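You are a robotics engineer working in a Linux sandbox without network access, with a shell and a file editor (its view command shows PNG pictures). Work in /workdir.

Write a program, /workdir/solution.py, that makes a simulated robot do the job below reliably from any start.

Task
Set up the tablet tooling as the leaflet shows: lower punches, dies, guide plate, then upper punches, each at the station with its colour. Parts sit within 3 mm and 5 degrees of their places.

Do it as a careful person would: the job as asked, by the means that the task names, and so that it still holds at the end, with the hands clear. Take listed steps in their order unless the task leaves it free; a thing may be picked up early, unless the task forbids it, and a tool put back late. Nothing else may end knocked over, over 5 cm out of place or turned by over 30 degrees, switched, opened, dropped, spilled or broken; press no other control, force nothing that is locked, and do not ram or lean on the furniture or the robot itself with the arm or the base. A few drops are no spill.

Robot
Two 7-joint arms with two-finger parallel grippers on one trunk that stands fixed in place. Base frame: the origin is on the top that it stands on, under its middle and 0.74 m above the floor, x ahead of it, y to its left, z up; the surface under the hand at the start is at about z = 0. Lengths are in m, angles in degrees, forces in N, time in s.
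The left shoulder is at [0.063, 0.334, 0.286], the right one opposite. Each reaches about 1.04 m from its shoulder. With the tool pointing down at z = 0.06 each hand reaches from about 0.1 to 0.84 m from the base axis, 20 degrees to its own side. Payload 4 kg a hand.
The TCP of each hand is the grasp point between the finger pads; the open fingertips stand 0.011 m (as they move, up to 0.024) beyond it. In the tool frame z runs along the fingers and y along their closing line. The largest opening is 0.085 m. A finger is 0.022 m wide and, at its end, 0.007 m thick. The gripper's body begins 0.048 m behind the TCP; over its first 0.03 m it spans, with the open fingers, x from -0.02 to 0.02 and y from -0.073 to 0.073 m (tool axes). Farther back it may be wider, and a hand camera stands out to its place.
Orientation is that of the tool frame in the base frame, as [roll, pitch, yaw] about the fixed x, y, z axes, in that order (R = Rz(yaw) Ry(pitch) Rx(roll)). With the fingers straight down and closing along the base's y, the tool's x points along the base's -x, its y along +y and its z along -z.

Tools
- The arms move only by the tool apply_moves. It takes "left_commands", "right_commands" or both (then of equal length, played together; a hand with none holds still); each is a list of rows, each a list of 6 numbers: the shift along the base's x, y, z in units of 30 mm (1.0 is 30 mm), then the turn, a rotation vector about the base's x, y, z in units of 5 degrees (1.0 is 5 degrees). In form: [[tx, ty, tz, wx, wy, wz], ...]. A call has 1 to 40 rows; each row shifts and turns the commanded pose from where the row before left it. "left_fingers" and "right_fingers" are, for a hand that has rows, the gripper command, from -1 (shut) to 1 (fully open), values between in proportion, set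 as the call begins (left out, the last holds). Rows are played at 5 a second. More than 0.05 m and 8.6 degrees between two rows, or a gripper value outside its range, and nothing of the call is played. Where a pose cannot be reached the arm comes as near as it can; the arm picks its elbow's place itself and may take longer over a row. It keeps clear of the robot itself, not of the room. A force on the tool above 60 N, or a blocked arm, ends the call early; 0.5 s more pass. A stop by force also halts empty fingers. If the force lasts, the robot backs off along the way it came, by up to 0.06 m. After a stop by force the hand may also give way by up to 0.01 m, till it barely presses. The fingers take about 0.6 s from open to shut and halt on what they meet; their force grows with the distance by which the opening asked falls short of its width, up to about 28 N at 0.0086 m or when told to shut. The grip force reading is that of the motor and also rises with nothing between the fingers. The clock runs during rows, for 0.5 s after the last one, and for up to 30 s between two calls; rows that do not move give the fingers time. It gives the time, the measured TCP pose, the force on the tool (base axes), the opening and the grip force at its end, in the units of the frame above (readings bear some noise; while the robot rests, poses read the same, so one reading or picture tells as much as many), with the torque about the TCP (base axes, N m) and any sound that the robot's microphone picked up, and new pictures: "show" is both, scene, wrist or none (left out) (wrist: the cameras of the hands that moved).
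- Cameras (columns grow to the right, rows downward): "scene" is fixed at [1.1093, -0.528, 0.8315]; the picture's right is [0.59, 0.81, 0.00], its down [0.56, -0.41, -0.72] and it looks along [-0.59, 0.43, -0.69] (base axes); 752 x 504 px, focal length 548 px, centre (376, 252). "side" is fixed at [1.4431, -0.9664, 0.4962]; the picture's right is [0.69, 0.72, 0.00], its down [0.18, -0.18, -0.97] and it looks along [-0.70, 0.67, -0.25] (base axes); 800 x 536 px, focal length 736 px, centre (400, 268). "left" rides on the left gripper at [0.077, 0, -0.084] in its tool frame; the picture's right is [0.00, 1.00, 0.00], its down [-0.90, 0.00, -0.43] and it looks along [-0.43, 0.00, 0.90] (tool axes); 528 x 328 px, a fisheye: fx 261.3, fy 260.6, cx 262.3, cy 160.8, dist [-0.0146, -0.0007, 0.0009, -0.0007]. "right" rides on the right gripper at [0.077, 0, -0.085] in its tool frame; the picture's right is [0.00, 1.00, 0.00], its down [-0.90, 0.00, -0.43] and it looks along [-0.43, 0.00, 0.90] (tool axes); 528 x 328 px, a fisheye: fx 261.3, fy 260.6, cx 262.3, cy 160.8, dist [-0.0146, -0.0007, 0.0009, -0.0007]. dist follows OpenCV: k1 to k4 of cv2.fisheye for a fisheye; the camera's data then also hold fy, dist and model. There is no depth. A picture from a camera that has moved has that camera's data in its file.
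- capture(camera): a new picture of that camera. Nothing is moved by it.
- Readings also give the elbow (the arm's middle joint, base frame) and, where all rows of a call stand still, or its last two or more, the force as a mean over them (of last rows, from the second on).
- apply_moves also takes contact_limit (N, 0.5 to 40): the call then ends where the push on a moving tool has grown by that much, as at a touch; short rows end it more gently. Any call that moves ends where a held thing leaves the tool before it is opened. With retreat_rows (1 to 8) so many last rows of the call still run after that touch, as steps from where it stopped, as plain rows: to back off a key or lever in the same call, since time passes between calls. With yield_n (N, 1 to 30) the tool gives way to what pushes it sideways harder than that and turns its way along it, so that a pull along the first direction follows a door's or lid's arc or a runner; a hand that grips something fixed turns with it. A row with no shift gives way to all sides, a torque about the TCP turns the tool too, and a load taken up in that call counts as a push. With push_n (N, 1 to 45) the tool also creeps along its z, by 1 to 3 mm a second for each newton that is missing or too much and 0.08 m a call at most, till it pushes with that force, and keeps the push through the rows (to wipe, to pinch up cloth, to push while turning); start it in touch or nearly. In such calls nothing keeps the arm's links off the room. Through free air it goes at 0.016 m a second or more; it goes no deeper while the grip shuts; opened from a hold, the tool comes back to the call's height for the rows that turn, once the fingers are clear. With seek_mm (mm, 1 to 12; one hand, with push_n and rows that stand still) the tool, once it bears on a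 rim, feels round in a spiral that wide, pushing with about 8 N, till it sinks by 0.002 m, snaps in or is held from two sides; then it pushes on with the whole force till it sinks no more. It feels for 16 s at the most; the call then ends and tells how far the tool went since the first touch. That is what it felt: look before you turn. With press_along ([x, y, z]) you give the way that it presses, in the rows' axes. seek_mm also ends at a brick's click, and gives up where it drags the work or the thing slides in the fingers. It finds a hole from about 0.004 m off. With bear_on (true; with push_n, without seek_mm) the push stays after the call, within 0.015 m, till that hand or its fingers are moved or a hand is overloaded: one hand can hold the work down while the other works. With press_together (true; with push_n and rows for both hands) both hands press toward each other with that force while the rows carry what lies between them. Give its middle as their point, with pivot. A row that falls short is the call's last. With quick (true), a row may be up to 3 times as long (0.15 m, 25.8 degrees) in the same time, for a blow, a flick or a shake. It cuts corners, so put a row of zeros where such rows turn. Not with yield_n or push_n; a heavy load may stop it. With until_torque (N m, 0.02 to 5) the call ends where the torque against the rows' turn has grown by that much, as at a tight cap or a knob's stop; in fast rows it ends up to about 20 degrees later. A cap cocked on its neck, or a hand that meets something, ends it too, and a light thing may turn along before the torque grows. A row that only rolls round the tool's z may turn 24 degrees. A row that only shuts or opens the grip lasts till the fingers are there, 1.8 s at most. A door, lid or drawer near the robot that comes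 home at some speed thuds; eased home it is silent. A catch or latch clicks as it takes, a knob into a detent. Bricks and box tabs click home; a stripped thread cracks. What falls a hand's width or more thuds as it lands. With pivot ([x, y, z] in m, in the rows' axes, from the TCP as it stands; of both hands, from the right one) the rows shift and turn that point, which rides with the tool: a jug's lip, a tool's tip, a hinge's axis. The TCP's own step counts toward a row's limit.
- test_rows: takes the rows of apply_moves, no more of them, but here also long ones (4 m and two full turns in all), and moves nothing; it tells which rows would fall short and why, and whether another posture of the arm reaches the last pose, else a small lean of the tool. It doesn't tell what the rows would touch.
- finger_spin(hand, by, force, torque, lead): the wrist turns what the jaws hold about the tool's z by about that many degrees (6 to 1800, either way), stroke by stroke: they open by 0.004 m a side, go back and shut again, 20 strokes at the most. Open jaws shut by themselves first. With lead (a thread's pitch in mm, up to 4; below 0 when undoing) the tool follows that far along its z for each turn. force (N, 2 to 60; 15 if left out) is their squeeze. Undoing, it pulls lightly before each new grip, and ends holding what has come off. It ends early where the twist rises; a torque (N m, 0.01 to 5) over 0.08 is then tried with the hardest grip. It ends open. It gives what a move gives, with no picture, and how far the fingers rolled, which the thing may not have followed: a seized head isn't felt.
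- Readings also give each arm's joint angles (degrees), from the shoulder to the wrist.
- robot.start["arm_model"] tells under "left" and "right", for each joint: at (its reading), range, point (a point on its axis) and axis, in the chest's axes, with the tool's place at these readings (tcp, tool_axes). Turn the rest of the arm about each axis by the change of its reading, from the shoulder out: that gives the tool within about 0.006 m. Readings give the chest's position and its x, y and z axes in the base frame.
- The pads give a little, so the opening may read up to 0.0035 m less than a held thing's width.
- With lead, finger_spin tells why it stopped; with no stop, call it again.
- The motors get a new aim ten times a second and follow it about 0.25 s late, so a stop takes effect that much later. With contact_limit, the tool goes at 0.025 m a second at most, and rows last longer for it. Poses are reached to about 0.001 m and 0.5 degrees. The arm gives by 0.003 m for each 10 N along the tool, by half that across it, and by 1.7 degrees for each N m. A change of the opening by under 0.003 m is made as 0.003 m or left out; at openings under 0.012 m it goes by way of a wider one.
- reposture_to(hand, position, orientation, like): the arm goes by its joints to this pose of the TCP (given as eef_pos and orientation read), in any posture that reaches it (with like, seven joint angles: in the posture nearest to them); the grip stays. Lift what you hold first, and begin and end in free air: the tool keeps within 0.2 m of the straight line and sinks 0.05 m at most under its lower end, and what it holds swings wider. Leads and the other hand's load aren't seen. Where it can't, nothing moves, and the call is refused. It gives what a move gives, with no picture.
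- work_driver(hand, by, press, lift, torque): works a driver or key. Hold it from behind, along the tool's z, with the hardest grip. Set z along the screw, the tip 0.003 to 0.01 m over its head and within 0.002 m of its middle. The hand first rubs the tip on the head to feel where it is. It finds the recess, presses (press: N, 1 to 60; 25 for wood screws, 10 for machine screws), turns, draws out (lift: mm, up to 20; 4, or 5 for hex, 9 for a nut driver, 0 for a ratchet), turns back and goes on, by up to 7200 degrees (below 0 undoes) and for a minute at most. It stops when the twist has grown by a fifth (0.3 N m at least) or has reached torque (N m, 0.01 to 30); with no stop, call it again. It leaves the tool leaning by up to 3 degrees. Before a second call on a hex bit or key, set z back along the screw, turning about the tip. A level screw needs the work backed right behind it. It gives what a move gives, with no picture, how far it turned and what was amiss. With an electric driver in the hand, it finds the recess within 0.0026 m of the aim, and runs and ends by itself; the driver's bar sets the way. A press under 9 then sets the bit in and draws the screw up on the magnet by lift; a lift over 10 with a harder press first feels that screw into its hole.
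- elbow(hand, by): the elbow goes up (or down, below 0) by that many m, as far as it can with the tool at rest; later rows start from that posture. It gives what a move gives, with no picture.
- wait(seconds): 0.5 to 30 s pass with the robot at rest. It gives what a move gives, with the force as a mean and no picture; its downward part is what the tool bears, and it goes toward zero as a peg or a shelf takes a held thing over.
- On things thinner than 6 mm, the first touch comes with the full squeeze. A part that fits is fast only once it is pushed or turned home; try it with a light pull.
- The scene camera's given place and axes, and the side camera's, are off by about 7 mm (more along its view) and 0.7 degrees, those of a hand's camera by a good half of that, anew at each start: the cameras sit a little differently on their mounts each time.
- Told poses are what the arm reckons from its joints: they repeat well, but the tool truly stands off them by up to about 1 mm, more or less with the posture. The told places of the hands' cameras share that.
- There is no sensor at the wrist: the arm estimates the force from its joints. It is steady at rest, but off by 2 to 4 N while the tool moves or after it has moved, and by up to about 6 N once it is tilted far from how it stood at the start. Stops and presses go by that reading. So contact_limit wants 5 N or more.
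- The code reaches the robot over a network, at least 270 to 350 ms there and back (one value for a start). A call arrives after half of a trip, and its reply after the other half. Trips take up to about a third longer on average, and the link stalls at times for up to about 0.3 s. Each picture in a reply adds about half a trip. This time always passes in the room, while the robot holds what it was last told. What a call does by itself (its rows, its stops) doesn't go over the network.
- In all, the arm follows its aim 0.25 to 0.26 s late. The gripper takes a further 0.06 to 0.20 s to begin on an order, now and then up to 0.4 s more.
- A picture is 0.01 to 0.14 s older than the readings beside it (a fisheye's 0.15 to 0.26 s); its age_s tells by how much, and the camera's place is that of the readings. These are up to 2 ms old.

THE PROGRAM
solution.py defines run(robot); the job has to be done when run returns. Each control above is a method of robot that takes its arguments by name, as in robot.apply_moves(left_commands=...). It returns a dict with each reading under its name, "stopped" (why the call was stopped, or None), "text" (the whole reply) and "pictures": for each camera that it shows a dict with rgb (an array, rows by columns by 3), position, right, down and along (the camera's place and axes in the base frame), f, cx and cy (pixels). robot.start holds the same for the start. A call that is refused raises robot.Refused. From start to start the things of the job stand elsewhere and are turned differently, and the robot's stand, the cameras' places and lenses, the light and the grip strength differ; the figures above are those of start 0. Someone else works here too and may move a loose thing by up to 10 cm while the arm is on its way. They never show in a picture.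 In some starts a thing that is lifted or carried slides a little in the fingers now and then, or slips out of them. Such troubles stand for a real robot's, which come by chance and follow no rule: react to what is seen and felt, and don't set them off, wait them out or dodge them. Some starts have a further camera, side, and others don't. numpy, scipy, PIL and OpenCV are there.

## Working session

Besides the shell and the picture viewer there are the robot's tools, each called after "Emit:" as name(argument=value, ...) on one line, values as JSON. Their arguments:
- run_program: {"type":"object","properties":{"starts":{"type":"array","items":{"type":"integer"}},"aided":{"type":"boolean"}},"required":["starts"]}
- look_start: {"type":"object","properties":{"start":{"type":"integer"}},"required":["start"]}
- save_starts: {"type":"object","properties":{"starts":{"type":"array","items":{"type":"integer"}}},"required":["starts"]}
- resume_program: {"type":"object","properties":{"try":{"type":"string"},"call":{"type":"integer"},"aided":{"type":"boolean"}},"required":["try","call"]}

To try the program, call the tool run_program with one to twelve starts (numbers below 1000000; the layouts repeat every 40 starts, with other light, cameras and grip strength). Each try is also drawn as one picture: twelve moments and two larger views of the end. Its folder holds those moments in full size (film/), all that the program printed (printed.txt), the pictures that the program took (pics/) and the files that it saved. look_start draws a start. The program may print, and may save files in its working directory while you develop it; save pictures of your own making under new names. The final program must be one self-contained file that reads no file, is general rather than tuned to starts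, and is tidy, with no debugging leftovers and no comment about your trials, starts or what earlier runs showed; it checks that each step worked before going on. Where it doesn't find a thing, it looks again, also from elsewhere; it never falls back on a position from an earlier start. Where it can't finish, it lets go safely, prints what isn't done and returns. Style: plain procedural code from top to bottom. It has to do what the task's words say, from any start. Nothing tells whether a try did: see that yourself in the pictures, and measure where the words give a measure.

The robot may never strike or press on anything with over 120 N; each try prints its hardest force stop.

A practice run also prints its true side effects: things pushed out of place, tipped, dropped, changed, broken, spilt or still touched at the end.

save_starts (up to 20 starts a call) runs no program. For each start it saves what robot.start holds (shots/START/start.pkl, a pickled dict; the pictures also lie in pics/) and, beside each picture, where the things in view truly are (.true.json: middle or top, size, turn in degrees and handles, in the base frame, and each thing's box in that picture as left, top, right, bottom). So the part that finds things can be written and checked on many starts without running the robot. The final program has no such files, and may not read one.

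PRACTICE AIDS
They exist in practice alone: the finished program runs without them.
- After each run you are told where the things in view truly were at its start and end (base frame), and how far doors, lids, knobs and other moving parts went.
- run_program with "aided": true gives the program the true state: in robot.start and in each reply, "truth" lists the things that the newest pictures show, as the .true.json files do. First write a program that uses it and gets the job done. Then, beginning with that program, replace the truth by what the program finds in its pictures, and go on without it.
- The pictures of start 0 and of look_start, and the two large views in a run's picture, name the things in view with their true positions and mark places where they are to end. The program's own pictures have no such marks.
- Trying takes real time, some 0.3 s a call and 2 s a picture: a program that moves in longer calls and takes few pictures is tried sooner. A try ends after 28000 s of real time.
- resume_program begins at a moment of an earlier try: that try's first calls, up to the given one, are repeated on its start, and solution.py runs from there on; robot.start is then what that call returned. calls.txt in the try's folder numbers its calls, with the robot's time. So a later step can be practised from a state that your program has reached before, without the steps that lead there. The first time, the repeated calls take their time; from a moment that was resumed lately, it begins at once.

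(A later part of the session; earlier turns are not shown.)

```bash
cd /workdir && cat src/a_base.py src/b_see.py
```

```text
"""Sets up the tablet tooling: lower punches, dies, guide plate, then upper punches.

The hand cameras are calibrated on the coloured rings of the tooling head. Each part is
found by fitting its outline, taken with a grasp that is checked for reach and clearance,
measured again in the fingers, lowered to its seat and checked there. A part that lies on
its side is turned upright in the air and passed to the other hand.

Lengths are in metres and angles in degrees. A pose is a pair (position, rotation matrix).
A part's own frame has its origin in the middle of its foot and z along its axis.
"""
import functools
import itertools
from types import SimpleNamespace

import cv2
import numpy as np
from scipy.optimize import least_squares, linear_sum_assignment
from scipy.spatial.transform import Rotation

# ------------------------------------------------------------------------------ the kit

HANDS = ("left", "right")
HUES = {"red": 1.5, "yellow": 45.0, "green": 132.0, "blue": 224.0}
VIVIDNESS = {"red": 1.0, "yellow": 1.0, "green": 0.62, "blue": 0.85}
TIP_RADIUS = {"red": 0.004, "yellow": 0.005, "green": 0.006, "blue": 0.008}

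BOARD_TOP = 0.009
HEAD_TOP = 0.089
POST_TOP = 0.139
STATION_RADIUS = 0.038
RING_RADIUS = 0.0215
LOOSE_TOP = 0.104
SEAT_HEIGHT = {"lower punch": 0.021, "die": 0.075, "guide plate": 0.127, "upper punch": 0.091}

# Boxes in the kit's frame (origin under the head, x toward the board's front): low and high corner.
BOARD = ((-0.12, -0.38, -0.01), (0.16, 0.38, BOARD_TOP))
RACKS = (((0.058, -0.372, 0.0), (0.102, -0.178, 0.025)),
         ((-0.062, 0.146, 0.0), (-0.018, 0.359, 0.055)))

UP = np.array([0.0, 0.0, 1.0])
TOOL_DOWN = np.diag([-1.0, 1.0, -1.0])
FULL_OPENING = 0.085
LINK_RADIUS = 0.05


class Unfinished(Exception):
    """The job cannot be carried on."""


class Mishap(Exception):
    """An attempt went wrong, and another may be made."""


class Slip(Mishap):
    """A part has left this hand's fingers."""

    def __init__(self, hand):
        super().__init__("it slipped out of the fingers")
        self.hand = hand


# ----------------------------------------------------------------------------- geometry

def turn(axis, degrees):
    """Rotation matrices about 'x', 'y' or 'z', one for each angle."""
    angle = np.radians(np.asarray(degrees, float))
    i, j, k = {"x": (1, 2, 0), "y": (2, 0, 1), "z": (0, 1, 2)}[axis]
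    matrix = np.zeros(angle.shape + (3, 3))
    matrix[..., i, i] = matrix[..., j, j] = np.cos(angle)
    matrix[..., j, i] = np.sin(angle)
    matrix[..., i, j] = -np.sin(angle)
    matrix[..., k, k] = 1.0
    return matrix


def spin(vector):
    """Rotation matrix of a rotation vector in radians."""
    return cv2.Rodrigues(np.asarray(vector, float))[0]


def unit(vectors):
    return vectors / (np.linalg.norm(vectors, axis=-1, keepdims=True) + 1e-12)


def around(degrees):
    """Level unit vectors at these bearings."""
    return turn("z", degrees)[..., 0]


def bearing_of(vector):
    return np.degrees(np.arctan2(vector[..., 1], vector[..., 0]))


def compose(outer, inner):
    return outer[0] + outer[1] @ inner[0], outer[1] @ inner[1]


def invert(pose):
    return -pose[1].T @ pose[0], pose[1].T


def place(pose, points):
    return pose[0] + np.asarray(points) @ pose[1].T


def raised(pose, height):
    return pose[0] + height * UP, pose[1]


def tilt_of(pose):
    return np.degrees(np.arccos(np.clip(pose[1][2, 2], -1.0, 1.0)))


def frame_along(axis):
    """The least rotation that takes z to this axis."""
    return Rotation.align_vectors([axis], [UP])[0].as_matrix()


# ------------------------------------------------------------------------------- solids

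def box(pose, low, high):
    low, high = np.array(low, float), np.array(high, float)
    return place(pose, (low + high) / 2), pose[1], abs(high - low) / 2, False


def cylinder(pose, radius, foot, top):
    return place(pose, (foot + top) / 2 * UP), pose[1], np.array([radius, radius, (top - foot) / 2]), True


def distance_to(solids, points):
    """Signed distance from each point to the nearest of these solids."""
    nearest = np.ones(points.shape[:-1])
    flat = points.reshape(-1, 3)
    if not len(flat):
        return nearest
    low, high = flat.min(0) - 0.08, flat.max(0) + 0.08
    for centre, axes, half, is_round in solids:
        extent = abs(axes) @ half
        if np.any(centre + extent < low) or np.any(centre - extent > high):
            continue
        x, y, z = abs(axes.T @ (flat - centre).T)
        if is_round:
            x = np.hypot(x, y) - half[0]
            y = np.minimum(x, 0.0)
        else:
            x, y = x - half[0], y - half[1]
        z = z - half[2]
        outside = np.sqrt(np.maximum(x, 0) ** 2 + np.maximum(y, 0) ** 2 + np.maximum(z, 0) ** 2)
        inside = np.minimum(np.maximum(x if is_round else np.maximum(x, y), z), 0.0)
        nearest = np.minimum(nearest, (outside + inside).reshape(nearest.shape))
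    return nearest


def fingertip(opening):
    """How far the fingertips stand beyond the TCP at this opening."""
    return np.sqrt(0.0575 ** 2 - (opening / 2 - 0.0055) ** 2) - 0.033


def finger_boxes(opening):
    tip, inner = fingertip(opening), opening / 2
    return [((-x, side * inner, tip - back), (x, side * (inner + thick), tip - front))
            for side in (-1, 1) for x, thick, front, back in ((0.011, 0.007, 0.0, 0.006), (0.011, 0.0145, 0.006, 0.04))]


def body_boxes(opening):
    tip, inner = fingertip(opening), opening / 2
    widest = 0.062 + 0.16 * opening
    knuckles = [((-0.018, side * (inner - 0.002), tip - 0.06), (0.018, side * (inner + 0.035), tip - 0.042))
                for side in (-1, 1)]
    return knuckles + [((-0.02, -widest, -0.095), (0.02, widest, -0.046)),
                       ((-0.056, -0.04, -0.125), (0.04, 0.04, -0.08)),
                       ((0.04, -0.015, -0.125), (0.099, 0.015, -0.079)),
                       ((-0.047, -0.047, -0.36), (0.047, 0.047, -0.125)),
                       ((0.047, -0.047, -0.2), (0.082, 0.047, -0.145))]


def hand_solids(pose, opening):
    return [box(pose, *corners) for corners in finger_boxes(opening) + body_boxes(opening)]


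def skin(boxes, spacing):
    """Points on the faces of these boxes."""
    points = []
    for low, high in boxes:
        lines = [np.linspace(a, b, int(np.ceil(abs(b - a) / spacing)) + 1) for a, b in zip(low, high)]
        grid = np.stack(np.meshgrid(*lines, indexing="ij"), -1)
        on_face = np.ones(grid.shape[:3], bool)
        on_face[1:-1, 1:-1, 1:-1] = False
        points.append(grid[on_face])
    return np.vstack(points)


@functools.cache
def hand_points(opening):
    """Points on the hand in the tool frame, and the extra room that each of them needs."""
    fingers = skin(finger_boxes(opening), 0.006)
    knuckles = skin(body_boxes(opening)[:3], 0.013)
    body = skin(body_boxes(opening)[3:], 0.025)
    room = np.repeat([0.0, 0.003, 0.008], [len(fingers), len(knuckles), len(body)])
    return np.vstack([fingers, knuckles, body]), room


def clearance(solids, positions, rotations, points, room=0.0):
    """For each tool pose, the least gap between these tool-frame points and the solids."""
    cloud = positions[:, None] + points @ np.swapaxes(rotations, 1, 2)
    return (distance_to(solids, cloud) - room).min(1)


def ground_solids(job):
    table = box((np.zeros(3), np.eye(3)), (-2, -2, -1), (2, 2, 0))
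    return [table] + ([box(job.kit, *BOARD)] if job.kit else [])


def kit_solids(job):
    head = [cylinder(job.kit, 0.072, 0.0, 0.03), cylinder(job.kit, 0.064, 0.0, HEAD_TOP),
            cylinder(job.kit, 0.014, HEAD_TOP, POST_TOP)]
    return head + [box(job.kit, *rack) for rack in RACKS]


def leaflet_room(job):
    """The wedge behind the board in which the leaflet's stand may be. It ends behind any part that is seen there."""
    if not job.kit:
        return [box((np.zeros(3), np.eye(3)), (-1, -1, 0), (1.5, 1, 0.265))]
    middles = [place(invert(job.kit), middle_of(part)) for part in job.parts if part.pose]
    solids = [box(job.kit, (-0.45, -0.35, 0.0), (-0.3, 0.35, 0.27))]
    for y in np.arange(-0.3, 0.31, 0.1):
        foot = min([-0.135] + [at[0] - 0.035 for at in middles if abs(at[1] - y) < 0.14 and at[2] < 0.06])
        solids.append(box(compose(job.kit, (np.array([foot, y, 0.0]), turn("y", -32))), (-0.02, -0.05, 0.0), (0.0, 0.05, 0.315)))
    return solids


def middle_of(part):
    return place(part.pose, part.length / 2 * UP)


def part_solids(part, pose):
    return [cylinder(pose, *piece) for piece in part.bulk]


def part_points(part):
    """Points on a part's surface in its own frame."""
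    return np.vstack([radius * around(np.arange(0, 360, 20)) + height * UP for radius, foot, top in part.bulk
                      for height in np.linspace(foot, top, 2 + int((top - foot) / 0.012))])


def other_arm_solids(job, hand):
    other = other_hand(hand)
    corners = skeleton(job.arms[other], joints_of(job, other))[0]
    links = [cylinder((a, frame_along(b - a)), LINK_RADIUS, 0.0, np.linalg.norm(b - a) + 0.03)
             for a, b in itertools.pairwise(corners[:3])]
    return links + hand_solids(tool_pose(job, other), job.reading[other + "_width"])


def standing_solids(job, skip=None):
    """Everything but the hands that stands above the table and the board."""
    solids = leaflet_room(job) + (kit_solids(job) if job.kit else [])
    for part in job.parts:
        if part is not skip and part.pose:
            solids += part_solids(part, part.pose)
    for arm in job.arms.values():
        solids.append(cylinder((arm.shoulder * [1, 1, 0], np.eye(3)), 0.065, 0.0, arm.shoulder[2] + 0.07))
    return solids


def obstacles(job, hand):
    """Everything that this hand and its load have to keep clear of as things stand."""
    return standing_solids(job, job.held[hand]) + other_arm_solids(job, hand) + ground_solids(job)


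# --------------------------------------------------------------------------------- arms

def other_hand(hand):
    return HANDS[1 - HANDS.index(hand)]


def nearer_hand(job, point):
    return min(HANDS, key=lambda hand: np.linalg.norm(job.arms[hand].shoulder - point))


def read_arm(start, hand):
    model = start["arm_model"][hand]
    points = np.array(model["point"] + [model["tcp"]])
    lengths = np.linalg.norm(points[[3, 5, 7]] - points[[1, 3, 5]], axis=1)
    shoulder = np.array([points[0, 0], points[0, 1], points[1, 2]]) + start["chest position"]
    return SimpleNamespace(shoulder=shoulder, lengths=lengths, mirror=-np.sign(model["axis"][0][2]))


def skeleton(arm, joints):
    """The places of shoulder, elbow, wrist and TCP, and the tool's rotation, for rows of joint angles."""
    q = np.moveaxis(np.asarray(joints, float), -1, 0)
    upper = turn("z", -arm.mirror * q[0]) @ turn("y", q[1])
    fore = upper @ turn("z", arm.mirror * q[2]) @ turn("y", q[3])
    tool = fore @ turn("z", arm.mirror * q[4]) @ turn("y", q[5]) @ turn("z", arm.mirror * q[6] + 180)
    links = [length * link[..., 2] for length, link in zip(arm.lengths, (upper, fore, tool))]
    return arm.shoulder + np.cumsum([0 * links[0]] + links, axis=0), tool


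def forward(arm, joints):
    corners, rotation = skeleton(arm, joints)
    return corners[3], rotation


def link_gap(arm, joints, solids):
    """The least gap between the arm's long links and these solids, for rows of joint angles."""
    shoulder, elbow, wrist, _ = skeleton(arm, joints)[0]
    points = np.concatenate([np.linspace(shoulder, elbow, 12)[3:], np.linspace(elbow, wrist, 7)])
    return distance_to(solids, points).min(0) - LINK_RADIUS


def inverse(arm, positions, rotations):
    """Elbow-up joint angles for these tool poses, and their margin to the limits (below 0: out of reach)."""
    upper, fore, tool = arm.lengths
    wrist = positions - tool * rotations[..., 2] - arm.shoulder
    bearing = bearing_of(wrist)
    bend = np.arccos(np.clip(((wrist ** 2).sum(-1) - upper ** 2 - fore ** 2) / (2 * upper * fore), -1, 1))
    pitch = np.degrees(np.arctan2(np.hypot(wrist[..., 0], wrist[..., 1]), wrist[..., 2])
                       - np.arctan2(fore * np.sin(bend), upper + fore * np.cos(bend)))
    bend = np.degrees(bend)
    rest = np.swapaxes(turn("z", bearing) @ turn("y", pitch + bend), -1, -2) @ rotations @ turn("z", 180)
    roll = np.degrees(np.arctan2(rest[..., 1, 2], rest[..., 0, 2]))
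    flex = np.degrees(np.arccos(np.clip(rest[..., 2, 2], -1, 1)))
    twist = np.degrees(np.arctan2(rest[..., 2, 1], -rest[..., 2, 0]))
    joints = np.stack([-arm.mirror * bearing, pitch, 0 * pitch, bend, arm.mirror * roll, flex, arm.mirror * twist], -1)
    margin = np.min([130 - abs(bearing), bend - 16, 141 - bend, 150 - abs(roll), flex - 18, 113 - flex,
                     168 - abs(twist)], axis=0)
    return joints, margin


def joints_of(job, hand):
    return np.array(job.reading[hand + "_joint angles"])


def tool_pose(job, hand):
    rotation = Rotation.from_euler("xyz", job.reading[hand + "_orientation"], degrees=True).as_matrix()
    return np.array(job.reading[hand + "_eef_pos"]), rotation


# ------------------------------------------------------------------------------- motion

def take_reading(job, reading):
    job.reading = reading
    for hand, part in job.held.items():
        if part:
            part.pose = compose(tool_pose(job, hand), job.in_hand[hand])
            if "held thing left" in (reading["stopped"] or "") or reading[hand + "_width"] < job.grip_width[hand] - 0.004:
                job.held[hand], job.commanded[hand] = None, tool_pose(job, hand)
                raise Slip(hand)


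def roll_pitch_yaw(rotation):
    yaw = bearing_of(rotation[:, 0])
    rest = turn("z", -yaw) @ rotation
    return [float(np.degrees(np.arctan2(-rest[1, 2], rest[1, 1]))),
            float(np.degrees(np.arctan2(-rest[2, 0], rest[0, 0]))), float(yaw)]


def reposture(job, hand, joints, pose=None, splits=2):
    """Goes by the joints to this posture, in halves if the whole way is refused."""
    pose = pose or forward(job.arms[hand], joints)
    try:
        take_reading(job, job.robot.reposture_to(hand=hand, position=pose[0].tolist(),
                                                 orientation=roll_pitch_yaw(pose[1]), like=joints.tolist()))
    except job.robot.Refused:
        return (splits > 0 and reposture(job, hand, (joints_of(job, hand) + joints) / 2, None, splits - 1)
                and reposture(job, hand, joints, pose, splits - 1))
    arrived = not job.reading["stopped"] and np.linalg.norm(tool_pose(job, hand)[0] - pose[0]) < 0.004
    job.commanded[hand] = pose if arrived else tool_pose(job, hand)
    return arrived


def travel(job, hand, pose):
    """Takes the tool through free air to this pose, arching over whatever is in the way."""
    arm = job.arms[hand]
    start, (goal, margin) = joints_of(job, hand), inverse(arm, *pose)
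    if margin < -6:
        return False
    points, room = hand_points(job.reading[hand + "_width"])
    if job.held[hand]:
        load = place(job.in_hand[hand], part_points(job.held[hand]))
< truncated lines 380-431 >
...urn("z", bearing + 180) @ TOOL_DOWN
    return np.linalg.norm(tool_pose(job, hand)[0] - pose[0]) < 0.01 or travel(job, hand, pose)


# ----------------------------------------------------------------------------- pictures

CAMERA_IN_TOOL = np.array([0.077, 0.0, -0.0845])
CAMERA_SLANT = 25.5


def make_view(picture, hand=None):
    """A picture with its camera, its brightness and the strength of each of the four colours."""
    rgb = picture["rgb"].astype(np.float32)
    red, green, blue = np.moveaxis(rgb, 2, 0)
    warm, limy = red - (green + blue) / 2, (green - blue) * np.sqrt(0.75)
    maps = {"grey": rgb.mean(2) / 255, "black": 0.4 * np.log(275 / (rgb.max(2) + 20))}
    for colour, hue in HUES.items():
        cos, sin, _ = around(hue)
        maps[colour] = ((warm * cos + limy * sin - 1.2 * abs(limy * cos - warm * sin))
                        / (rgb.max(2) + 25) / VIVIDNESS[colour]).astype(np.float32)
    left, _, right = np.linalg.svd(np.column_stack([picture["right"], picture["down"], picture["along"]]))
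    told = np.array(picture["position"], float), left @ right
    return SimpleNamespace(hand=hand, maps=maps, told=told, camera=told, near=[], lens=picture.get("dist"),
                           focal=np.array([picture["f"], picture.get("fy", picture["f"])]),
                           centre=np.array([picture["cx"], picture["cy"]]))


def photograph(job, hand):
    view = make_view(job.robot.capture(camera=hand)["pictures"][hand], hand)
    view.camera = compose(view.told, job.mount[hand])
    view.near = [solid for side in HANDS for solid in hand_solids(tool_pose(job, side), job.reading[side + "_width"])
                 if distance_to([solid], view.camera[0][None])[0] > 0.02]
    return view


def project(view, points):
    x, y, z = np.moveaxis((points - view.camera[0]) @ view.camera[1], -1, 0)
    if view.lens is None:
        scale = 1 / np.maximum(z, 1e-3)
    else:
        off_axis = np.hypot(x, y) + 1e-12
        angle = np.arctan2(off_axis, z)
        scale = angle * np.polyval(np.r_[view.lens[::-1], 1.0], angle ** 2) / off_axis
    return np.stack([x * scale, y * scale], -1) * view.focal + view.centre


def rays(view, pixels):
    """Directions in the base frame that a hand camera sees at these pixels."""
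    flat = (pixels - view.centre) / view.focal
    bent = angle = np.linalg.norm(flat, axis=-1, keepdims=True)
    for _ in range(4):
        angle = bent / np.polyval(np.r_[view.lens[::-1], 1.0], angle ** 2)
    return np.concatenate([unit(flat) * np.sin(angle), np.cos(angle)], -1) @ view.camera[1].T


def in_frame(view, pixels, border=5):
    height, width = view.maps["grey"].shape
    inside = np.all((pixels > border) & (pixels < [width - border, height - border]), axis=-1)
    return inside & (np.linalg.norm(pixels - view.centre, axis=-1) < 0.53 * width - border)


def sample(image, pixels, smooth=cv2.INTER_CUBIC):
    return cv2.remap(image, pixels.astype(np.float32), None, smooth) if pixels.size else pixels[..., 0]


def hidden(eye, points, solids):
    """Which of these points the solids hide from the eye."""
    if not solids:
        return np.zeros(len(points), bool)
    centres, axes, halves, is_round = (np.array(column) for column in zip(*solids))
    halves = halves[:, None] - 0.0005
    origins, ways = (eye - centres)[:, None] @ axes, (points - eye) @ axes + 1e-12
    enter = ((-np.sign(ways) * halves - origins) / ways).max(2)
    leave = ((np.sign(ways) * halves - origins) / ways).min(2)
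    squared = (ways[..., :2] ** 2).sum(2)
    closest = -(origins * ways)[..., :2].sum(2) / squared
    chord = np.sqrt((closest ** 2 - ((origins[..., :2] ** 2).sum(2) - halves[..., 0] ** 2) / squared).clip(0))
    enter[is_round] = np.maximum(enter, closest - chord)[is_round]
    leave[is_round] = np.minimum(leave, closest + chord)[is_round]
    return np.any(np.maximum(enter, 0) < np.minimum(leave, 1), axis=0)


def circle(centre, radius, count):
    """Points of a level circle, with their tangents and outward directions."""
    outward = around(np.arange(count) * 360 / count)
    return centre + radius * outward, np.cross(UP, outward), outward


def edge_normals(view, points, tangents, outwards):
    """Pixels of these outline points, the outward normals there and how squarely each edge is seen."""
    pixels, along, out = project(view, np.stack([points, points + 1e-4 * tangents, points + 1e-4 * outwards]))
    normals = unit((along - pixels)[:, ::-1] * [1, -1])
    facing = ((out - pixels) * normals).sum(1) * np.linalg.norm(points - view.camera[0], axis=1) / (1e-4 * view.focal[0])
    return pixels, normals * np.where(facing < 0, -1, 1)[:, None], abs(facing)


def find_edges(image, pixels, normals, reach, signed=True):
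    """Looks along each normal for the place where the image falls off. Gives offsets and strengths."""
    steps = np.arange(-reach - 1.5, reach + 1.6, 0.5)
    profile = sample(image, pixels[:, None] + steps[:, None] * normals[:, None])
    fall = profile[:, :-4] - profile[:, 4:]
    fall = fall if signed else abs(fall)
    steps = steps[2:-2]
    peak = np.zeros(fall.shape, bool)
    peak[:, 1:-1] = (fall[:, 1:-1] >= fall[:, :-2]) & (fall[:, 1:-1] > fall[:, 2:])
    best = np.argmax(np.where(peak, fall * (1 - 0.4 * (steps / (reach + 0.5)) ** 2), -1), axis=1)
    rows, middle = np.arange(len(best)), np.clip(best, 1, len(steps) - 2)
    before, at, after = fall[rows, middle - 1], fall[rows, middle], fall[rows, middle + 1]
    offsets = steps[middle] + 0.25 * (before - after) / np.minimum(before - 2 * at + after, -1e-6)
    return offsets, np.where(peak[rows, best], at, 0.0)


def look(job, hand, target, distance=0.22, bearing=None, slant=28.0, unlike=()):
    """Takes a picture of the target from about this bearing and slant, or from another side than the given views."""
    options = np.array(list(itertools.product(np.arange(0, 360, 20), (-35, -18, 0, 15, 30), (-22, -11, 0, 11),
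                                              (distance, distance + 0.04, distance + 0.09))))
    yaw, lean, off_axis, reach = options.T
    rotations = turn("z", yaw) @ turn("y", lean) @ TOOL_DOWN
    sight = (rotations @ turn("y", -CAMERA_SLANT - off_axis))[..., 2]
    eyes = target - reach[:, None] * sight
    positions = eyes - rotations @ CAMERA_IN_TOOL
    joints, margin = inverse(job.arms[hand], positions, rotations)
    cost = (abs(np.degrees(np.arccos(-sight[:, 2])) - slant) / 10 + abs(off_axis) / 30 + (reach - distance) * 25
            + abs(joints - joints_of(job, hand)).max(1) / 70 + 100 * (margin < 0))
    cost += 100 * (link_gap(job.arms[hand], joints, leaflet_room(job) + other_arm_solids(job, hand)) < 0.02)
    if bearing is not None:
        cost += np.linalg.norm(unit(-sight * [1, 1, 0]) - around(bearing), axis=1) * 3
    for view in unlike:
        cost += 12 * np.maximum(0, 0.55 - np.linalg.norm(sight - unit(target - view.camera[0]), axis=1))
    solids = obstacles(job, hand)
    cover = (kit_solids(job) if job.kit else []) + other_arm_solids(job, hand)
    cover = [solid for solid in cover if distance_to([solid], target[None])[0] > 0.002]
    patch = target + 0.01 * around(np.arange(0, 360, 60))
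    best = np.argsort(cost)[:160]
    cost[best] += 100 * (clearance(solids, positions[best], rotations[best], *hand_points(FULL_OPENING)) < 0.02)
    cost[best] += [4 * hidden(eye, patch, cover).mean() for eye in eyes[best]]
    for index in best[np.argsort(cost[best])][:4]:
        if cost[index] < 100 and travel(job, hand, (positions[index], rotations[index])):
            return [photograph(job, hand)]
    return []


# ----------------------------------------------------------------------------- the head

def spot_square(views, height, colours, ring, beside, without=()):
    """Finds four marks that stand like the stations at this height. Each has the colour at the radii of
    ring and lacks it at those of beside. Gives the match, their middle, the first one's bearing and their colours."""
    step = 0.003
    grid = np.stack(np.meshgrid(np.arange(0.05, 0.95, step), np.arange(-0.7, 0.75, step), [height],
                                indexing="ij"), -1)[:, :, 0]
    radius = np.hypot(*np.mgrid[-10:11, -10:11]) * step
    ring, beside = (sum((low <= radius) & (radius < high) for low, high in radii) for radii in (ring, beside))
    kernel = (ring / ring.sum() - beside / beside.sum()).astype(np.float32)
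    allowed = distance_to(without, grid) > 0.03
    best = 0.0, None, None, None
    for view in views:
        pixels = project(view, grid)
        marks = np.stack([cv2.filter2D(sample(view.maps[colour].clip(0), pixels, cv2.INTER_LINEAR), -1, kernel)
                          for colour in colours])
        marks = np.sqrt(marks.clip(0, 0.4)) * in_frame(view, pixels, 14)
        for bearing in range(0, 90, 5):
            shifts = np.round(around(bearing + np.arange(4) * 90)[:, :2] * STATION_RADIUS / step).astype(int)
            corners = np.stack([np.roll(marks, -shift, (1, 2)) for shift in shifts])
            match = np.minimum(corners.max(0).mean(0), corners.max(1).mean(0)) ** 2 * allowed
            cell = np.unravel_index(np.argmax(match), match.shape)
            if match[cell] > best[0]:
                order = linear_sum_assignment(-corners[:, :, cell[0], cell[1]])[1]
                best = match[cell], grid[cell], bearing, [colours[k] for k in order]
    return best


def spot_head(views):
    """The head's middle, the bearing of its first station and the colours in turn, roughly; or None."""
    match, *found = spot_square(views, HEAD_TOP, list(HUES), [(0.016, 0.022)], [(0, 0.011), (0.026, 0.03)])
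    return found if match > 0.07 else None


def station_centres(middle, bearing):
    return middle + STATION_RADIUS * around(bearing + np.arange(4) * 90)


def calibrate(views, middle, bearing, colours):
    """Fits the head's rings in one hand's views, together with that camera's seat on its mount.

    Gives the mount's correction, the head's middle and bearing, and the share of the rings that matched.
    """
    def unpack(values):
        return (values[:3] * [0.003, 0.003, 0.007], spin(values[3:6] * 0.006)), middle + values[6:9] * [0.03, 0.03, 0.0003], \
            bearing + values[9] * 15

    def ring_points(values):
        mount, centre, angle = unpack(values)
        for view in views:
            view.camera = compose(view.told, mount)
        return [circle(station, RING_RADIUS, 36) for station in station_centres(centre, angle)], centre

    def misfit(values, edges, scale):
        rings = ring_points(values)[0]
        misses = np.concatenate([((project(view, rings[k][0][seen]) - pixels) * normals).sum(1)
                                 for view, k, seen, pixels, normals in edges])
        return np.r_[misses / (1 + (misses / scale) ** 2) ** 0.25, 3 * values]

    values, matched = np.zeros(10), 0.0
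    for reach in (12, 8, 5, 3, 2):
        rings, centre = ring_points(values)
        post = [cylinder((centre, np.eye(3)), 0.016, 0.0, POST_TOP - HEAD_TOP)]
        edges, expected = [], 0
        for view, k in itertools.product(views, range(4)):
            pixels, normals, _ = edge_normals(view, *rings[k])
            offsets, strength = find_edges(view.maps[colours[k]], pixels, normals, reach)
            visible = in_frame(view, pixels) & ~hidden(view.camera[0], rings[k][0], post + view.near)
            seen = visible & (strength > 0.12)
            expected += visible.sum()
            edges.append((view, k, seen, (pixels + offsets[:, None] * normals)[seen], normals[seen]))
        fit = least_squares(misfit, values, args=(edges, reach / 4), max_nfev=15)
        values, matched = fit.x, (abs(fit.fun[:-10]) < 0.6).sum() / max(expected, 1)
    ring_points(values)
    return *unpack(values), matched


def orient_kit(views, middle, bearing):
    """The kit's frame: of the four ways round, the one with white racks where they belong."""
    def whiteness(kit):
        tops = [place(kit, np.linspace((x, low[1], high[2]), (x, high[1], high[2]), 12)[1:-1])
                for low, high in RACKS for x in (low[0] + 0.006, high[0] - 0.006)]
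        bare = place(kit, [(x, y, BOARD_TOP) for x in (-0.1, 0.14) for y in np.linspace(-0.35, 0.35, 15)])
        contrast = 0.0
        for points, sign in [(top, 0.25) for top in tops] + [(bare, -1)]:
            pixels = [(view, project(view, points)) for view in views]
            shades = np.concatenate([sample(view.maps["grey"], at[None])[0][in_frame(view, at)] for view, at in pixels])
            contrast += sign * (shades.mean() if len(shades) else 0.4)
        return contrast

    return max(((middle * [1, 1, 0], turn("z", bearing + 45 + quarter)) for quarter in range(0, 360, 90)), key=whiteness)


def find_head(job):
    """Finds the head, calibrates both cameras on it and notes where each arm reckons its stations to be."""
    views = [make_view(picture) for name, picture in job.robot.start["pictures"].items() if name != "side"]
    found = spot_head(views)
    for hand, x in itertools.product(HANDS, (0.5, 0.65, 0.35)):
        if found:
            break
        park(job, other_hand(hand))
        views += look(job, hand, np.array([x, job.arms[hand].mirror * 0.15, 0.0]), 0.45, slant=10)
        found = spot_head(views)
    if not found:
        raise Unfinished("the tooling head was not found")
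    job.kit = orient_kit(views, *found[:2])
    for hand in HANDS:
        park(job, hand)
    survey = []
    for hand in HANDS:
        outward = bearing_of(found[0] - job.arms[hand].shoulder)
        shots, beside = [], []
        for sides in (((-120, 0.22, 25), (-45, 0.3, 5), (10, 0.21, 25), (70, 0.28, 20), (130, 0.22, 30)),
                      ((90, 0.26, 25), (-20, 0.24, 10), (-90, 0.3, 25))):
            for side, distance, slant in sides:
                shots += look(job, hand, found[0], distance, outward + side, slant)
            found = spot_head(shots) or found
            job.kit = orient_kit(shots + survey, *found[:2])
            beside = beside or survey_side(job, hand)
            job.mount[hand], middle, bearing, matched = calibrate(shots + beside, *found)
            if matched > 0.65 and len(shots) > 3:
                break
        else:
            raise Unfinished("the head's rings could not be measured")
        found = middle, bearing, found[2]
        survey += shots + beside
        job.kit = orient_kit(survey, middle, bearing)
        job.stations[hand] = dict(zip(found[2], station_centres(middle, bearing)), middle=middle)
        park(job, hand)
    return survey


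def survey_side(job, hand):
    """Pictures of this hand's half of the board and the table round it."""
    side = np.sign(job.kit[1][1, 1]) * job.arms[hand].mirror
    views = []
    for x, y in ((-0.03, 0.2), (0.12, 0.2), (0.12, 0.37), (-0.04, 0.37), (0.04, 0.29)):
        views += look(job, hand, place(job.kit, (x, side * y, 0.0)), 0.3, slant=22, unlike=views[-1:])
    return views
```

```bash
cd /workdir && sed -n 372,434p src/a_base.py && cat src/c_parts.py
```

```text
    """Takes the tool through free air to this pose, arching over whatever is in the way."""
    arm = job.arms[hand]
    start, (goal, margin) = joints_of(job, hand), inverse(arm, *pose)
    if margin < -6:
        return False
    points, room = hand_points(job.reading[hand + "_width"])
    if job.held[hand]:
        load = place(job.in_hand[hand], part_points(job.held[hand]))
        points, room = np.vstack([points, load]), np.r_[room, np.zeros(len(load))]
    solids, tall = obstacles(job, hand), leaflet_room(job) + other_arm_solids(job, hand)

    def least_gap(joints):
        return min(clearance(solids, *forward(arm, joints), points, room).min(), link_gap(arm, joints, tall).min())

    wanted = min(0.025, 0.85 * least_gap([start, goal]))
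    lift = np.array([0, -1.0, 0, 0, 0, 0, 0])
    routes = [[goal]] + [[(start + goal) / 2 + by * lift, goal] for by in (5, 10, 16)]
    routes += [[start + by * lift, goal + by * lift, goal] for by in (8, 16, 26)]
    gaps = []
    for route in routes:
        legs = [np.linspace(a, b, 3 + int(abs(b - a)[:4].max() / 1.5 + abs(b - a)[4:].max() / 8))[1:]
                for a, b in itertools.pairwise([start] + route)]
        gaps.append(least_gap(np.vstack(legs)))
        if gaps[-1] >= wanted:
            break
    if max(gaps) < min(wanted, 0.004):
        return False
    *stops, goal = routes[int(np.argmax(gaps))]
    return all(reposture(job, hand, stop) for stop in stops) and reposture(job, hand, goal, pose)


def slide(job, hand, pose, speed=0.1, **options):
    """Moves the tool straight to this pose. Tells whether it got there unstopped."""
    start = job.commanded[hand]
    shift = pose[0] - start[0]
    twist = Rotation.from_matrix(pose[1] @ start[1].T).as_rotvec(degrees=True)
    count = int(np.clip(np.ceil(max(np.linalg.norm(shift) * 5 / speed, np.linalg.norm(twist) / 4)), 1, 39))
    rows = [(np.r_[shift / 0.03, twist / 5] / count).tolist()] * count + [[0.0] * 6]
    take_reading(job, job.robot.apply_moves(**{hand + "_commands": rows}, **options))
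    reached = tool_pose(job, hand)[0]
    if not job.reading["stopped"] and np.linalg.norm(reached - pose[0]) < 0.004:
        job.commanded[hand] = pose
        return True
    share = (reached - start[0]) @ shift / (shift @ shift + 1e-12)
    job.commanded[hand] = start[0] + share * shift, spin(np.radians(twist) * np.clip(share, 0, 1)) @ start[1]
    return False


def set_fingers(job, hand, opening):
    """Drives the fingers to this opening and gives the opening that they came to."""
    order = float(np.clip(2 * opening / FULL_OPENING - 1, -1, 1))
    take_reading(job, job.robot.apply_moves(**{hand + "_commands": [[0.0] * 6] * 4, hand + "_fingers": order}))
    return job.reading[hand + "_width"]


def park(job, hand):
    """Puts the hand high on its own side, out of the other's way."""
    arm = job.arms[hand]
    bearing = arm.mirror * 28
    pose = arm.shoulder * [1, 1, 0] + 0.36 * around(bearing) + 0.4 * UP, turn("z", bearing + 180) @ TOOL_DOWN
    return np.linalg.norm(tool_pose(job, hand)[0] - pose[0]) < 0.01 or travel(job, hand, pose)


# ---------------------------------------------------------------------------- the parts

FAIR_MATCH, GOOD_MATCH = 0.42, 0.62


def make_part(kind, colour):
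    """A part's shape. The section runs round it from the middle of its foot to the middle of its top, in rows of
    height, radius (mm) and whether the stretch that follows is coloured; bulk is the same as a few cylinders."""
    tip = TIP_RADIUS.get(colour, 0) * 1000
    section, bulk, band = {
        "lower punch": ([(0, 0, 0), (0, 9.2, 0), (21.8, 9.9, 1), (40.2, 9.9, 0), (45.5, 9.3, 0), (52, tip, 0),
                         (70, tip - 0.6, 0), (70, 0, 0)], [(9.8, 0, 49), (tip, 49, 70)], 31),
        "die": ([(0, 0, 0), (0, 10.5, 1), (0, 13.4, 0), (0, 14.6, 0), (5.7, 15, 1), (16.6, 15, 0), (22, 14.4, 0),
                 (22, 13.4, 1), (22, 10.5, 0), (22, 0, 0)], [(15, 0, 22)], 13),
        "guide plate": ([(0, 0, 0), (0, 56, 0), (16, 55.7, 0), (16, 16, 1), (38, 15, 1), (38, 0, 0)],
                        [(56, 0, 16), (16, 16, 38)], 16),
        "upper punch": ([(0, 0, 0), (0, tip - 0.4, 0), (17, tip, 0), (24, 9.2, 0), (58.4, 9.7, 1), (74.6, 9.7, 0),
                         (78, 9.4, 0), (83, 8, 0), (88, 8, 0), (88, 12.5, 0), (95, 11.7, 0), (95, 7, 1), (95, 0, 0)],
                        [(tip, 0, 20), (9.8, 20, 87), (12.5, 87, 95)], 66.5)}[kind]
    section = np.array(section, float)
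    return SimpleNamespace(kind=kind, colour=colour, name=kind if colour == "black" else f"{colour} {kind}",
                           section=section[:, :2] / 1000, painted=section[:-1, 2] > 0, bulk=np.array(bulk) / 1000,
                           length=section[-1, 0] / 1000, band=band / 1000 * UP, pose=None, seated=False, attempts=0, failures=[])


def outline(part, eye):
    """The edges that a part shows to this eye, in its own frame. Gives their points, their tangents (as long as
    the piece of edge), their outward directions, and the width of the colour that ends there (0 at bare metal)."""
    stretch = np.diff(part.section, axis=0)
    lengths, (rise, spread) = np.linalg.norm(stretch, axis=1), unit(stretch).T
    widths = lengths * part.painted
    pieces = []
    for k, (height, radius) in enumerate(part.section[1:-1]):
        rim, tangents, radial = circle(height * UP, radius, 12 + int(radius * 1200))
        below, above = (((rise[j] * radial - spread[j] * UP) * (eye - rim)).sum(1) > 0 for j in (k, k + 1))
        convex = spread[k] * rise[k + 1] - rise[k] * spread[k + 1] > 0.01
        for j, i, front, beyond in ((k, k + 1, below, above), (k + 1, k, above, below)):
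            shown = front & np.where(beyond, widths[j] > 0 and not widths[i], convex)
            outward = (i - j) * (spread[j] * radial + rise[j] * UP)
            pieces.append((rim[shown], tangents[shown] * 2 * np.pi * radius / len(rim), outward[shown], widths[j]))
    for j in np.flatnonzero(rise > 0.5):
        count = int(lengths[j] / 0.003) + 1
        heights, radii = (part.section[j] + (np.arange(count)[:, None] + 0.5) / count * stretch[j]).T
        cosine = (radii[0] + spread[j] / rise[j] * (eye[2] - heights[0])) / (np.hypot(*eye[:2]) + 1e-9)
        for side in (-1, 1) if abs(cosine) < 0.95 else ():
            radial = around(bearing_of(eye) + side * np.degrees(np.arccos(cosine)))
            points = radii[:, None] * radial + heights[:, None] * UP
            pieces.append((points, 0 * points + (stretch[j, 1] * radial + stretch[j, 0] * UP) / count,
                           0 * points + rise[j] * radial - spread[j] * UP, radii[0] * part.painted[j]))
    if part.kind == "guide plate":
        for hole in station_centres(part.section[2, 0] * UP, 0):
            rim, tangents, radial = circle(hole, 0.01, 24)
            shown = radial @ unit(eye - hole) > -0.2
            pieces.append((rim[shown], tangents[shown] * 0.0027, radial[shown], 0.01))
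    points, tangents, outwards = (np.vstack(column) for column in list(zip(*pieces))[:3])
    widths = np.concatenate([np.full(len(piece[0]), piece[3]) for piece in pieces])
    lines = points[:, None] + np.arange(0.002, 0.08, 0.003)[:, None] * unit(eye - points)[:, None]
    body = np.interp(lines[..., 2], *part.section[1:-1].T, left=0, right=0)
    free = np.all(np.hypot(lines[..., 0], lines[..., 1]) > body - 0.0005, axis=1)
    return points[free], tangents[free], outwards[free], widths[free]


def trace(part, pose, view, solids, reach):
    """Looks in one view, within this reach in metres, for the edges of a part at this pose."""
    eye = view.camera[0]
    local, tangents, outwards, widths = outline(part, place(invert(pose), eye))
    points, tangents = place(pose, local), tangents @ pose[1].T
    pixels, normals, facing = edge_normals(view, points, unit(tangents), outwards @ pose[1].T)
    scale = view.focal[0] / np.linalg.norm(place(pose, part.band) - eye)
    shown = in_frame(view, pixels) & ((widths == 0) | (widths * facing * scale > 2.0))
    shown[shown] = ~hidden(eye, points[shown], solids + view.near)
    coloured = widths > 0
    offsets, found = np.zeros(len(local)), np.zeros(len(local), bool)
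    for chosen, image, least, signed in ((coloured, part.colour, 0.08, True), (~coloured, "grey", 0.03, False)):
        offsets_here, strength = find_edges(view.maps[image], pixels, normals, np.clip(reach * scale, 1.5, 12), signed)
        offsets[chosen], found[chosen] = offsets_here[chosen], strength[chosen] > least
    length = np.linalg.norm(project(view, points + tangents) - pixels, axis=1) * shown
    return SimpleNamespace(view=view, local=local, target=pixels + offsets[:, None] * normals, normals=normals,
                           coloured=coloured, length=length, found=found & shown, slack=0.5 + 0.0005 * scale,
                           offsets=offsets)


def merit_of(traces):
    """How much of a part's outline was met, from 0 to 1, and the most that these views allowed."""
    merit = utmost = 0.0
    for coloured, weight in ((True, 0.6), (False, 0.4)):
        length = sum(t.length[t.coloured == coloured].sum() for t in traces)
        met = sum((t.length * t.found * np.exp(-0.5 * (t.offsets / t.slack) ** 2))[t.coloured == coloured].sum()
                  for t in traces)
        merit += weight * met / (length + 10)
        utmost += weight * length / (length + 10)
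    return merit, utmost


def is_there(part, pose, views, solids):
    """Whether what these views can show of a part agrees with this pose."""
    merit, utmost = merit_of([trace(part, pose, view, solids, 0.002) for view in views])
    return merit >= 0.35 * utmost


def fit_part(part, start, views, solids, doubt, reaches=(0.005, 0.003, 0.0015), frame=np.eye(3)):
    """Moves a part from this pose to where its edges lie in the views. Doubt is how far it may shift along
    and turn about the frame's axes. Gives the fit's merit and the pose."""
    pivot = place(start, part.band)
    doubt = np.r_[doubt[:3], np.radians(doubt[3:])]

    def moved(change):
        rotation = spin(frame @ (change * doubt)[3:]) @ start[1]
        return pivot + frame @ (change * doubt)[:3] - rotation @ part.band, rotation

    change = np.zeros(6)
    for reach in reaches:
        traces = [trace(part, moved(change), view, solids, reach) for view in views]
        for _ in range(3):
            poses = [moved(change + step) for step in np.vstack([np.zeros(6), 0.01 * np.eye(6)])]
            normal, gradient = np.eye(6), change.copy()
            for t in traces:
                pixels = project(t.view, np.stack([place(pose, t.local[t.found]) for pose in poses]))
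                misses = ((pixels - t.target[t.found]) * t.normals[t.found]).sum(2)
                slopes = (misses[1:] - misses[0]) / 0.01
                weights = (t.length * np.where(t.coloured, 0.5, 0.15))[t.found] / t.slack ** 2
                weights = weights / (1 + (misses[0] / (t.slack * reach / 0.002)) ** 2)
                normal += slopes * weights @ slopes.T
                gradient += slopes * weights @ misses[0]
            change = change - np.linalg.solve(normal, gradient)
    return merit_of([trace(part, moved(change), view, solids, 0.002) for view in views])[0], moved(change)


def colour_spots(job, views, colour, on_head):
    """Places where patches of this colour from two or more views meet, the best supported first."""
    eyes, sights, owners = [], [], []
    for number, view in enumerate(views):
        mask = (view.maps[colour] > (0.55 if colour == "black" else 0.2)).astype(np.uint8)
        if colour == "black":
            mask = cv2.morphologyEx(mask, cv2.MORPH_OPEN, cv2.getStructuringElement(cv2.MORPH_ELLIPSE, (19, 19)))
        _, _, stats, middles = cv2.connectedComponentsWithStats(cv2.morphologyEx(mask, cv2.MORPH_CLOSE, np.ones((5, 5))))
        for sight in rays(view, middles[1:][(stats[1:, 4] > 8) & (stats[1:, 2:4].max(1) < 130)]):
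            if sight[2] < -0.3:
                eyes.append(view.camera[0])
                sights.append(sight)
                owners.append(number)
    if not eyes:
        return []
    eyes, sights, owners = np.array(eyes), np.array(sights), np.array(owners)
    heights = np.arange(-0.009, 0.2 if on_head else 0.11, 0.003)[:, None]
    points = (eyes + ((heights - eyes[:, 2]) / sights[:, 2])[..., None] * sights).reshape(-1, 3)
    local = place(invert(job.kit), points)
    off_head = np.hypot(local[:, 0], local[:, 1]) > 0.078
    points = points[np.where(off_head, local[:, 2] < 0.11, on_head & (local[:, 2] > HEAD_TOP + 0.006))
                    & (local[:, 0] > -0.3 + 1.3 * local[:, 2]) & (abs(local[:, :2]) < [0.45, 0.75]).all(1)]
    gaps = ((points ** 2).sum(1)[:, None] - 2 * points @ eyes.T + (eyes ** 2).sum(1)
            - (points @ sights.T - (eyes * sights).sum(1)) ** 2)
    votes = np.exp(-gaps / (2 * 0.006 ** 2)).astype(np.float32)
    spots = []
    while len(points) and len(spots) < 9:
        total = sum(votes[:, owners == number].max(1) for number in set(owners))
        best = np.argmax(total)
        if total[best] < 1.45:
            break
        spots.append(points[best])
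        votes[:, votes[best] > 0.3] = 0
    return spots


def views_of(job, point, views):
    """The five nearest views that have this point in the open, by one hand if it has enough of them."""
    cover = [solid for solid in kit_solids(job) if distance_to([solid], point[None])[0] > 0.004]
    views = [view for view in views if in_frame(view, project(view, point), 12)
             and not hidden(view.camera[0], point[None], view.near + cover)[0]]
    views.sort(key=lambda view: np.linalg.norm(view.camera[0] - point))
    own = [view for view in views if view.hand == views[0].hand]
    return (own if len(own) > 2 else views)[:5]


def surroundings(job, part):
    """What may hide a part."""
    others = [other for other in job.parts if other is not part and other.pose]
    return kit_solids(job) + [solid for other in others for solid in part_solids(other, other.pose)]


def floor_at(job, point):
    return BOARD_TOP * (distance_to([box(job.kit, *BOARD)], point[None] * [1, 1, 0])[0] < 0)


def refine(job, part, pose, views):
    """Fits a part from near this pose. One that stands upright is kept on its floor."""
    solids, floor = surroundings(job, part), floor_at(job, pose[0])
    if len(views) > 1 or tilt_of(pose) > 0.1 or abs(pose[0][2] - floor) > 0.001:
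        merit, pose = fit_part(part, pose, views, solids, (0.006,) * 3 + (10,) * 3)
        if part.kind == "die" and tilt_of(pose) > 90:
            pose = compose(pose, (part.length * UP, turn("x", 180)))
        floor = floor_at(job, pose[0])
        if tilt_of(pose) > {"die": 13, "guide plate": 2.5}.get(part.kind, 8) or abs(pose[0][2] - floor) > 0.0045:
            return merit, pose
    upright = place(pose, part.band) * [1, 1, 0] + floor * UP, turn("z", bearing_of(pose[1][:, 0]))
    return fit_part(part, upright, views, solids, (0.003, 0.003, 0.0002, 0.01, 0.01, 2))


def gone_parts(job, views):
    """The loose parts that these views would show if they still were where they were last seen, and do not."""
    gone = []
    for part in job.parts:
        if part.pose and not part.seated and not any(part is held for held in job.held.values()):
            band = place(part.pose, part.band)
            near = [view for view in views_of(job, band, views) if np.linalg.norm(view.camera[0] - band) < 0.33]
            traces = [trace(part, part.pose, view, surroundings(job, part), 0.003) for view in near]
            if merit_of(traces)[1] > 0.88 and refine(job, part, part.pose, near)[0] < 0.3:
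                gone.append(part)
    return gone


def best_match(job, part, poses, views):
    """The best fit of a part from any of these rough poses, as its merit and its pose."""
    solids = kit_solids(job)
    rough = [fit_part(part, pose, views[:3], solids, (0.006,) * 3 + (8,) * 3, (0.006,)) for pose in poses]
    rough.sort(key=lambda fit: -fit[0])
    return max((refine(job, part, pose, views) for _, pose in rough[:3]), key=lambda fit: fit[0], default=(0.0, None))


def resting_poses(job, part, spot):
    """Rough poses of a punch or die that stands or lies on the board or table with its colour at this spot."""
    floor, poses = floor_at(job, spot), []
    if -0.03 < spot[2] - floor - part.band[2] < (0.04 if part.kind == "upper punch" else 0.02):
        poses.append((spot * [1, 1, 0] + floor * UP, np.eye(3)))
    if spot[2] < 0.045:
        spot = np.maximum(spot, [-9, -9, 0.015 if part.kind == "die" else floor + 0.008])
        for tilt, step in ((30, 60), (90, 30)) if part.kind == "die" else ((90, 18),):
            poses += [(spot - rotation @ part.band, rotation)
                      for rotation in turn("z", np.arange(0, 360, step)) @ turn("y", tilt)]
    return poses


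def tumbled_poses(part, spot):
    """Rough poses of a part that has come to rest anyhow, with its colour at this spot."""
    tilts = {"guide plate": (0, 16, 34), "die": (0, 30, 60, 90)}.get(part.kind, (0, 22, 45, 68, 90, 112, 135, 180))
    rotations = [turn("z", bearing) @ turn("y", tilt) @ turn("z", roll - bearing) for tilt in tilts
                 for bearing in np.linspace(0, 360, 1 + int(14 * np.sin(np.radians(tilt))), endpoint=False)
                 for roll in ((0, 22, 45, 68) if part.kind == "guide plate" else (0,))]
    colour = 0.03 * UP if part.kind == "guide plate" else part.band
    return [(spot - 0.003 * UP - rotation @ colour, rotation) for rotation in rotations]


def search(job, views, parts, tumbled=False):
    """Looks for these parts anywhere in the views, and notes the poses of those that are found."""
    for part in parts:
        part.pose = None
    for colour in [*HUES, "black"]:
        wanted = [part for part in parts if part.colour == colour]
        known = [place(part.pose, part.band) for part in job.parts if part.colour == colour and part.pose]
        fits = [[(0.0, None)] for _ in wanted]
        chosen = []
        for number, spot, poses in leads(job, views, wanted, tumbled) if wanted else ():
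            near = views_of(job, spot, views)
            if len(near) < 2 or any(np.linalg.norm(spot - band) < 0.018 for band in known):
                continue
            merit, pose = best_match(job, wanted[number], poses, near)
            fits[number] += [(merit, pose)] if merit > FAIR_MATCH else []
            chosen = max((choice for choice in itertools.product(*fits) if apart(wanted, choice, known)),
                         key=lambda choice: sum(merit for merit, _ in choice))
            if number == len(wanted) - 1 and all(merit > GOOD_MATCH for merit, _ in chosen):
                break
        for part, (merit, pose) in zip(wanted, chosen):
            part.pose, part.merit = pose, merit


def leads(job, views, parts, tumbled):
    """Spots at which one of these parts of a colour may be, with its number and its rough poses; the likely ones first."""
    if parts[0].kind == "guide plate":
        match, middle, bearing, _ = spot_square(views, 0.024, ["black"], [(0, 0.008)], [(0.012, 0.017)], kit_solids(job))
        if match > 0.15:
            yield 0, middle, [(middle - parts[0].band, turn("z", bearing))]
    else:
        for spot, (number, part) in itertools.product(colour_spots(job, views, parts[0].colour, False), enumerate(parts)):
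            yield number, spot, resting_poses(job, part, spot)
    if tumbled:
        for spot, (number, part) in itertools.product(colour_spots(job, views, parts[0].colour, True)[:5], enumerate(parts)):
            yield number, spot, tumbled_poses(part, spot)


def apart(parts, fits, known):
    """Whether these fits claim different patches of colour."""
    bands = known + [place(pose, part.band) for part, (_, pose) in zip(parts, fits) if pose]
    return all(np.linalg.norm(a - b) > 0.015 for a, b in itertools.combinations(bands, 2))
```

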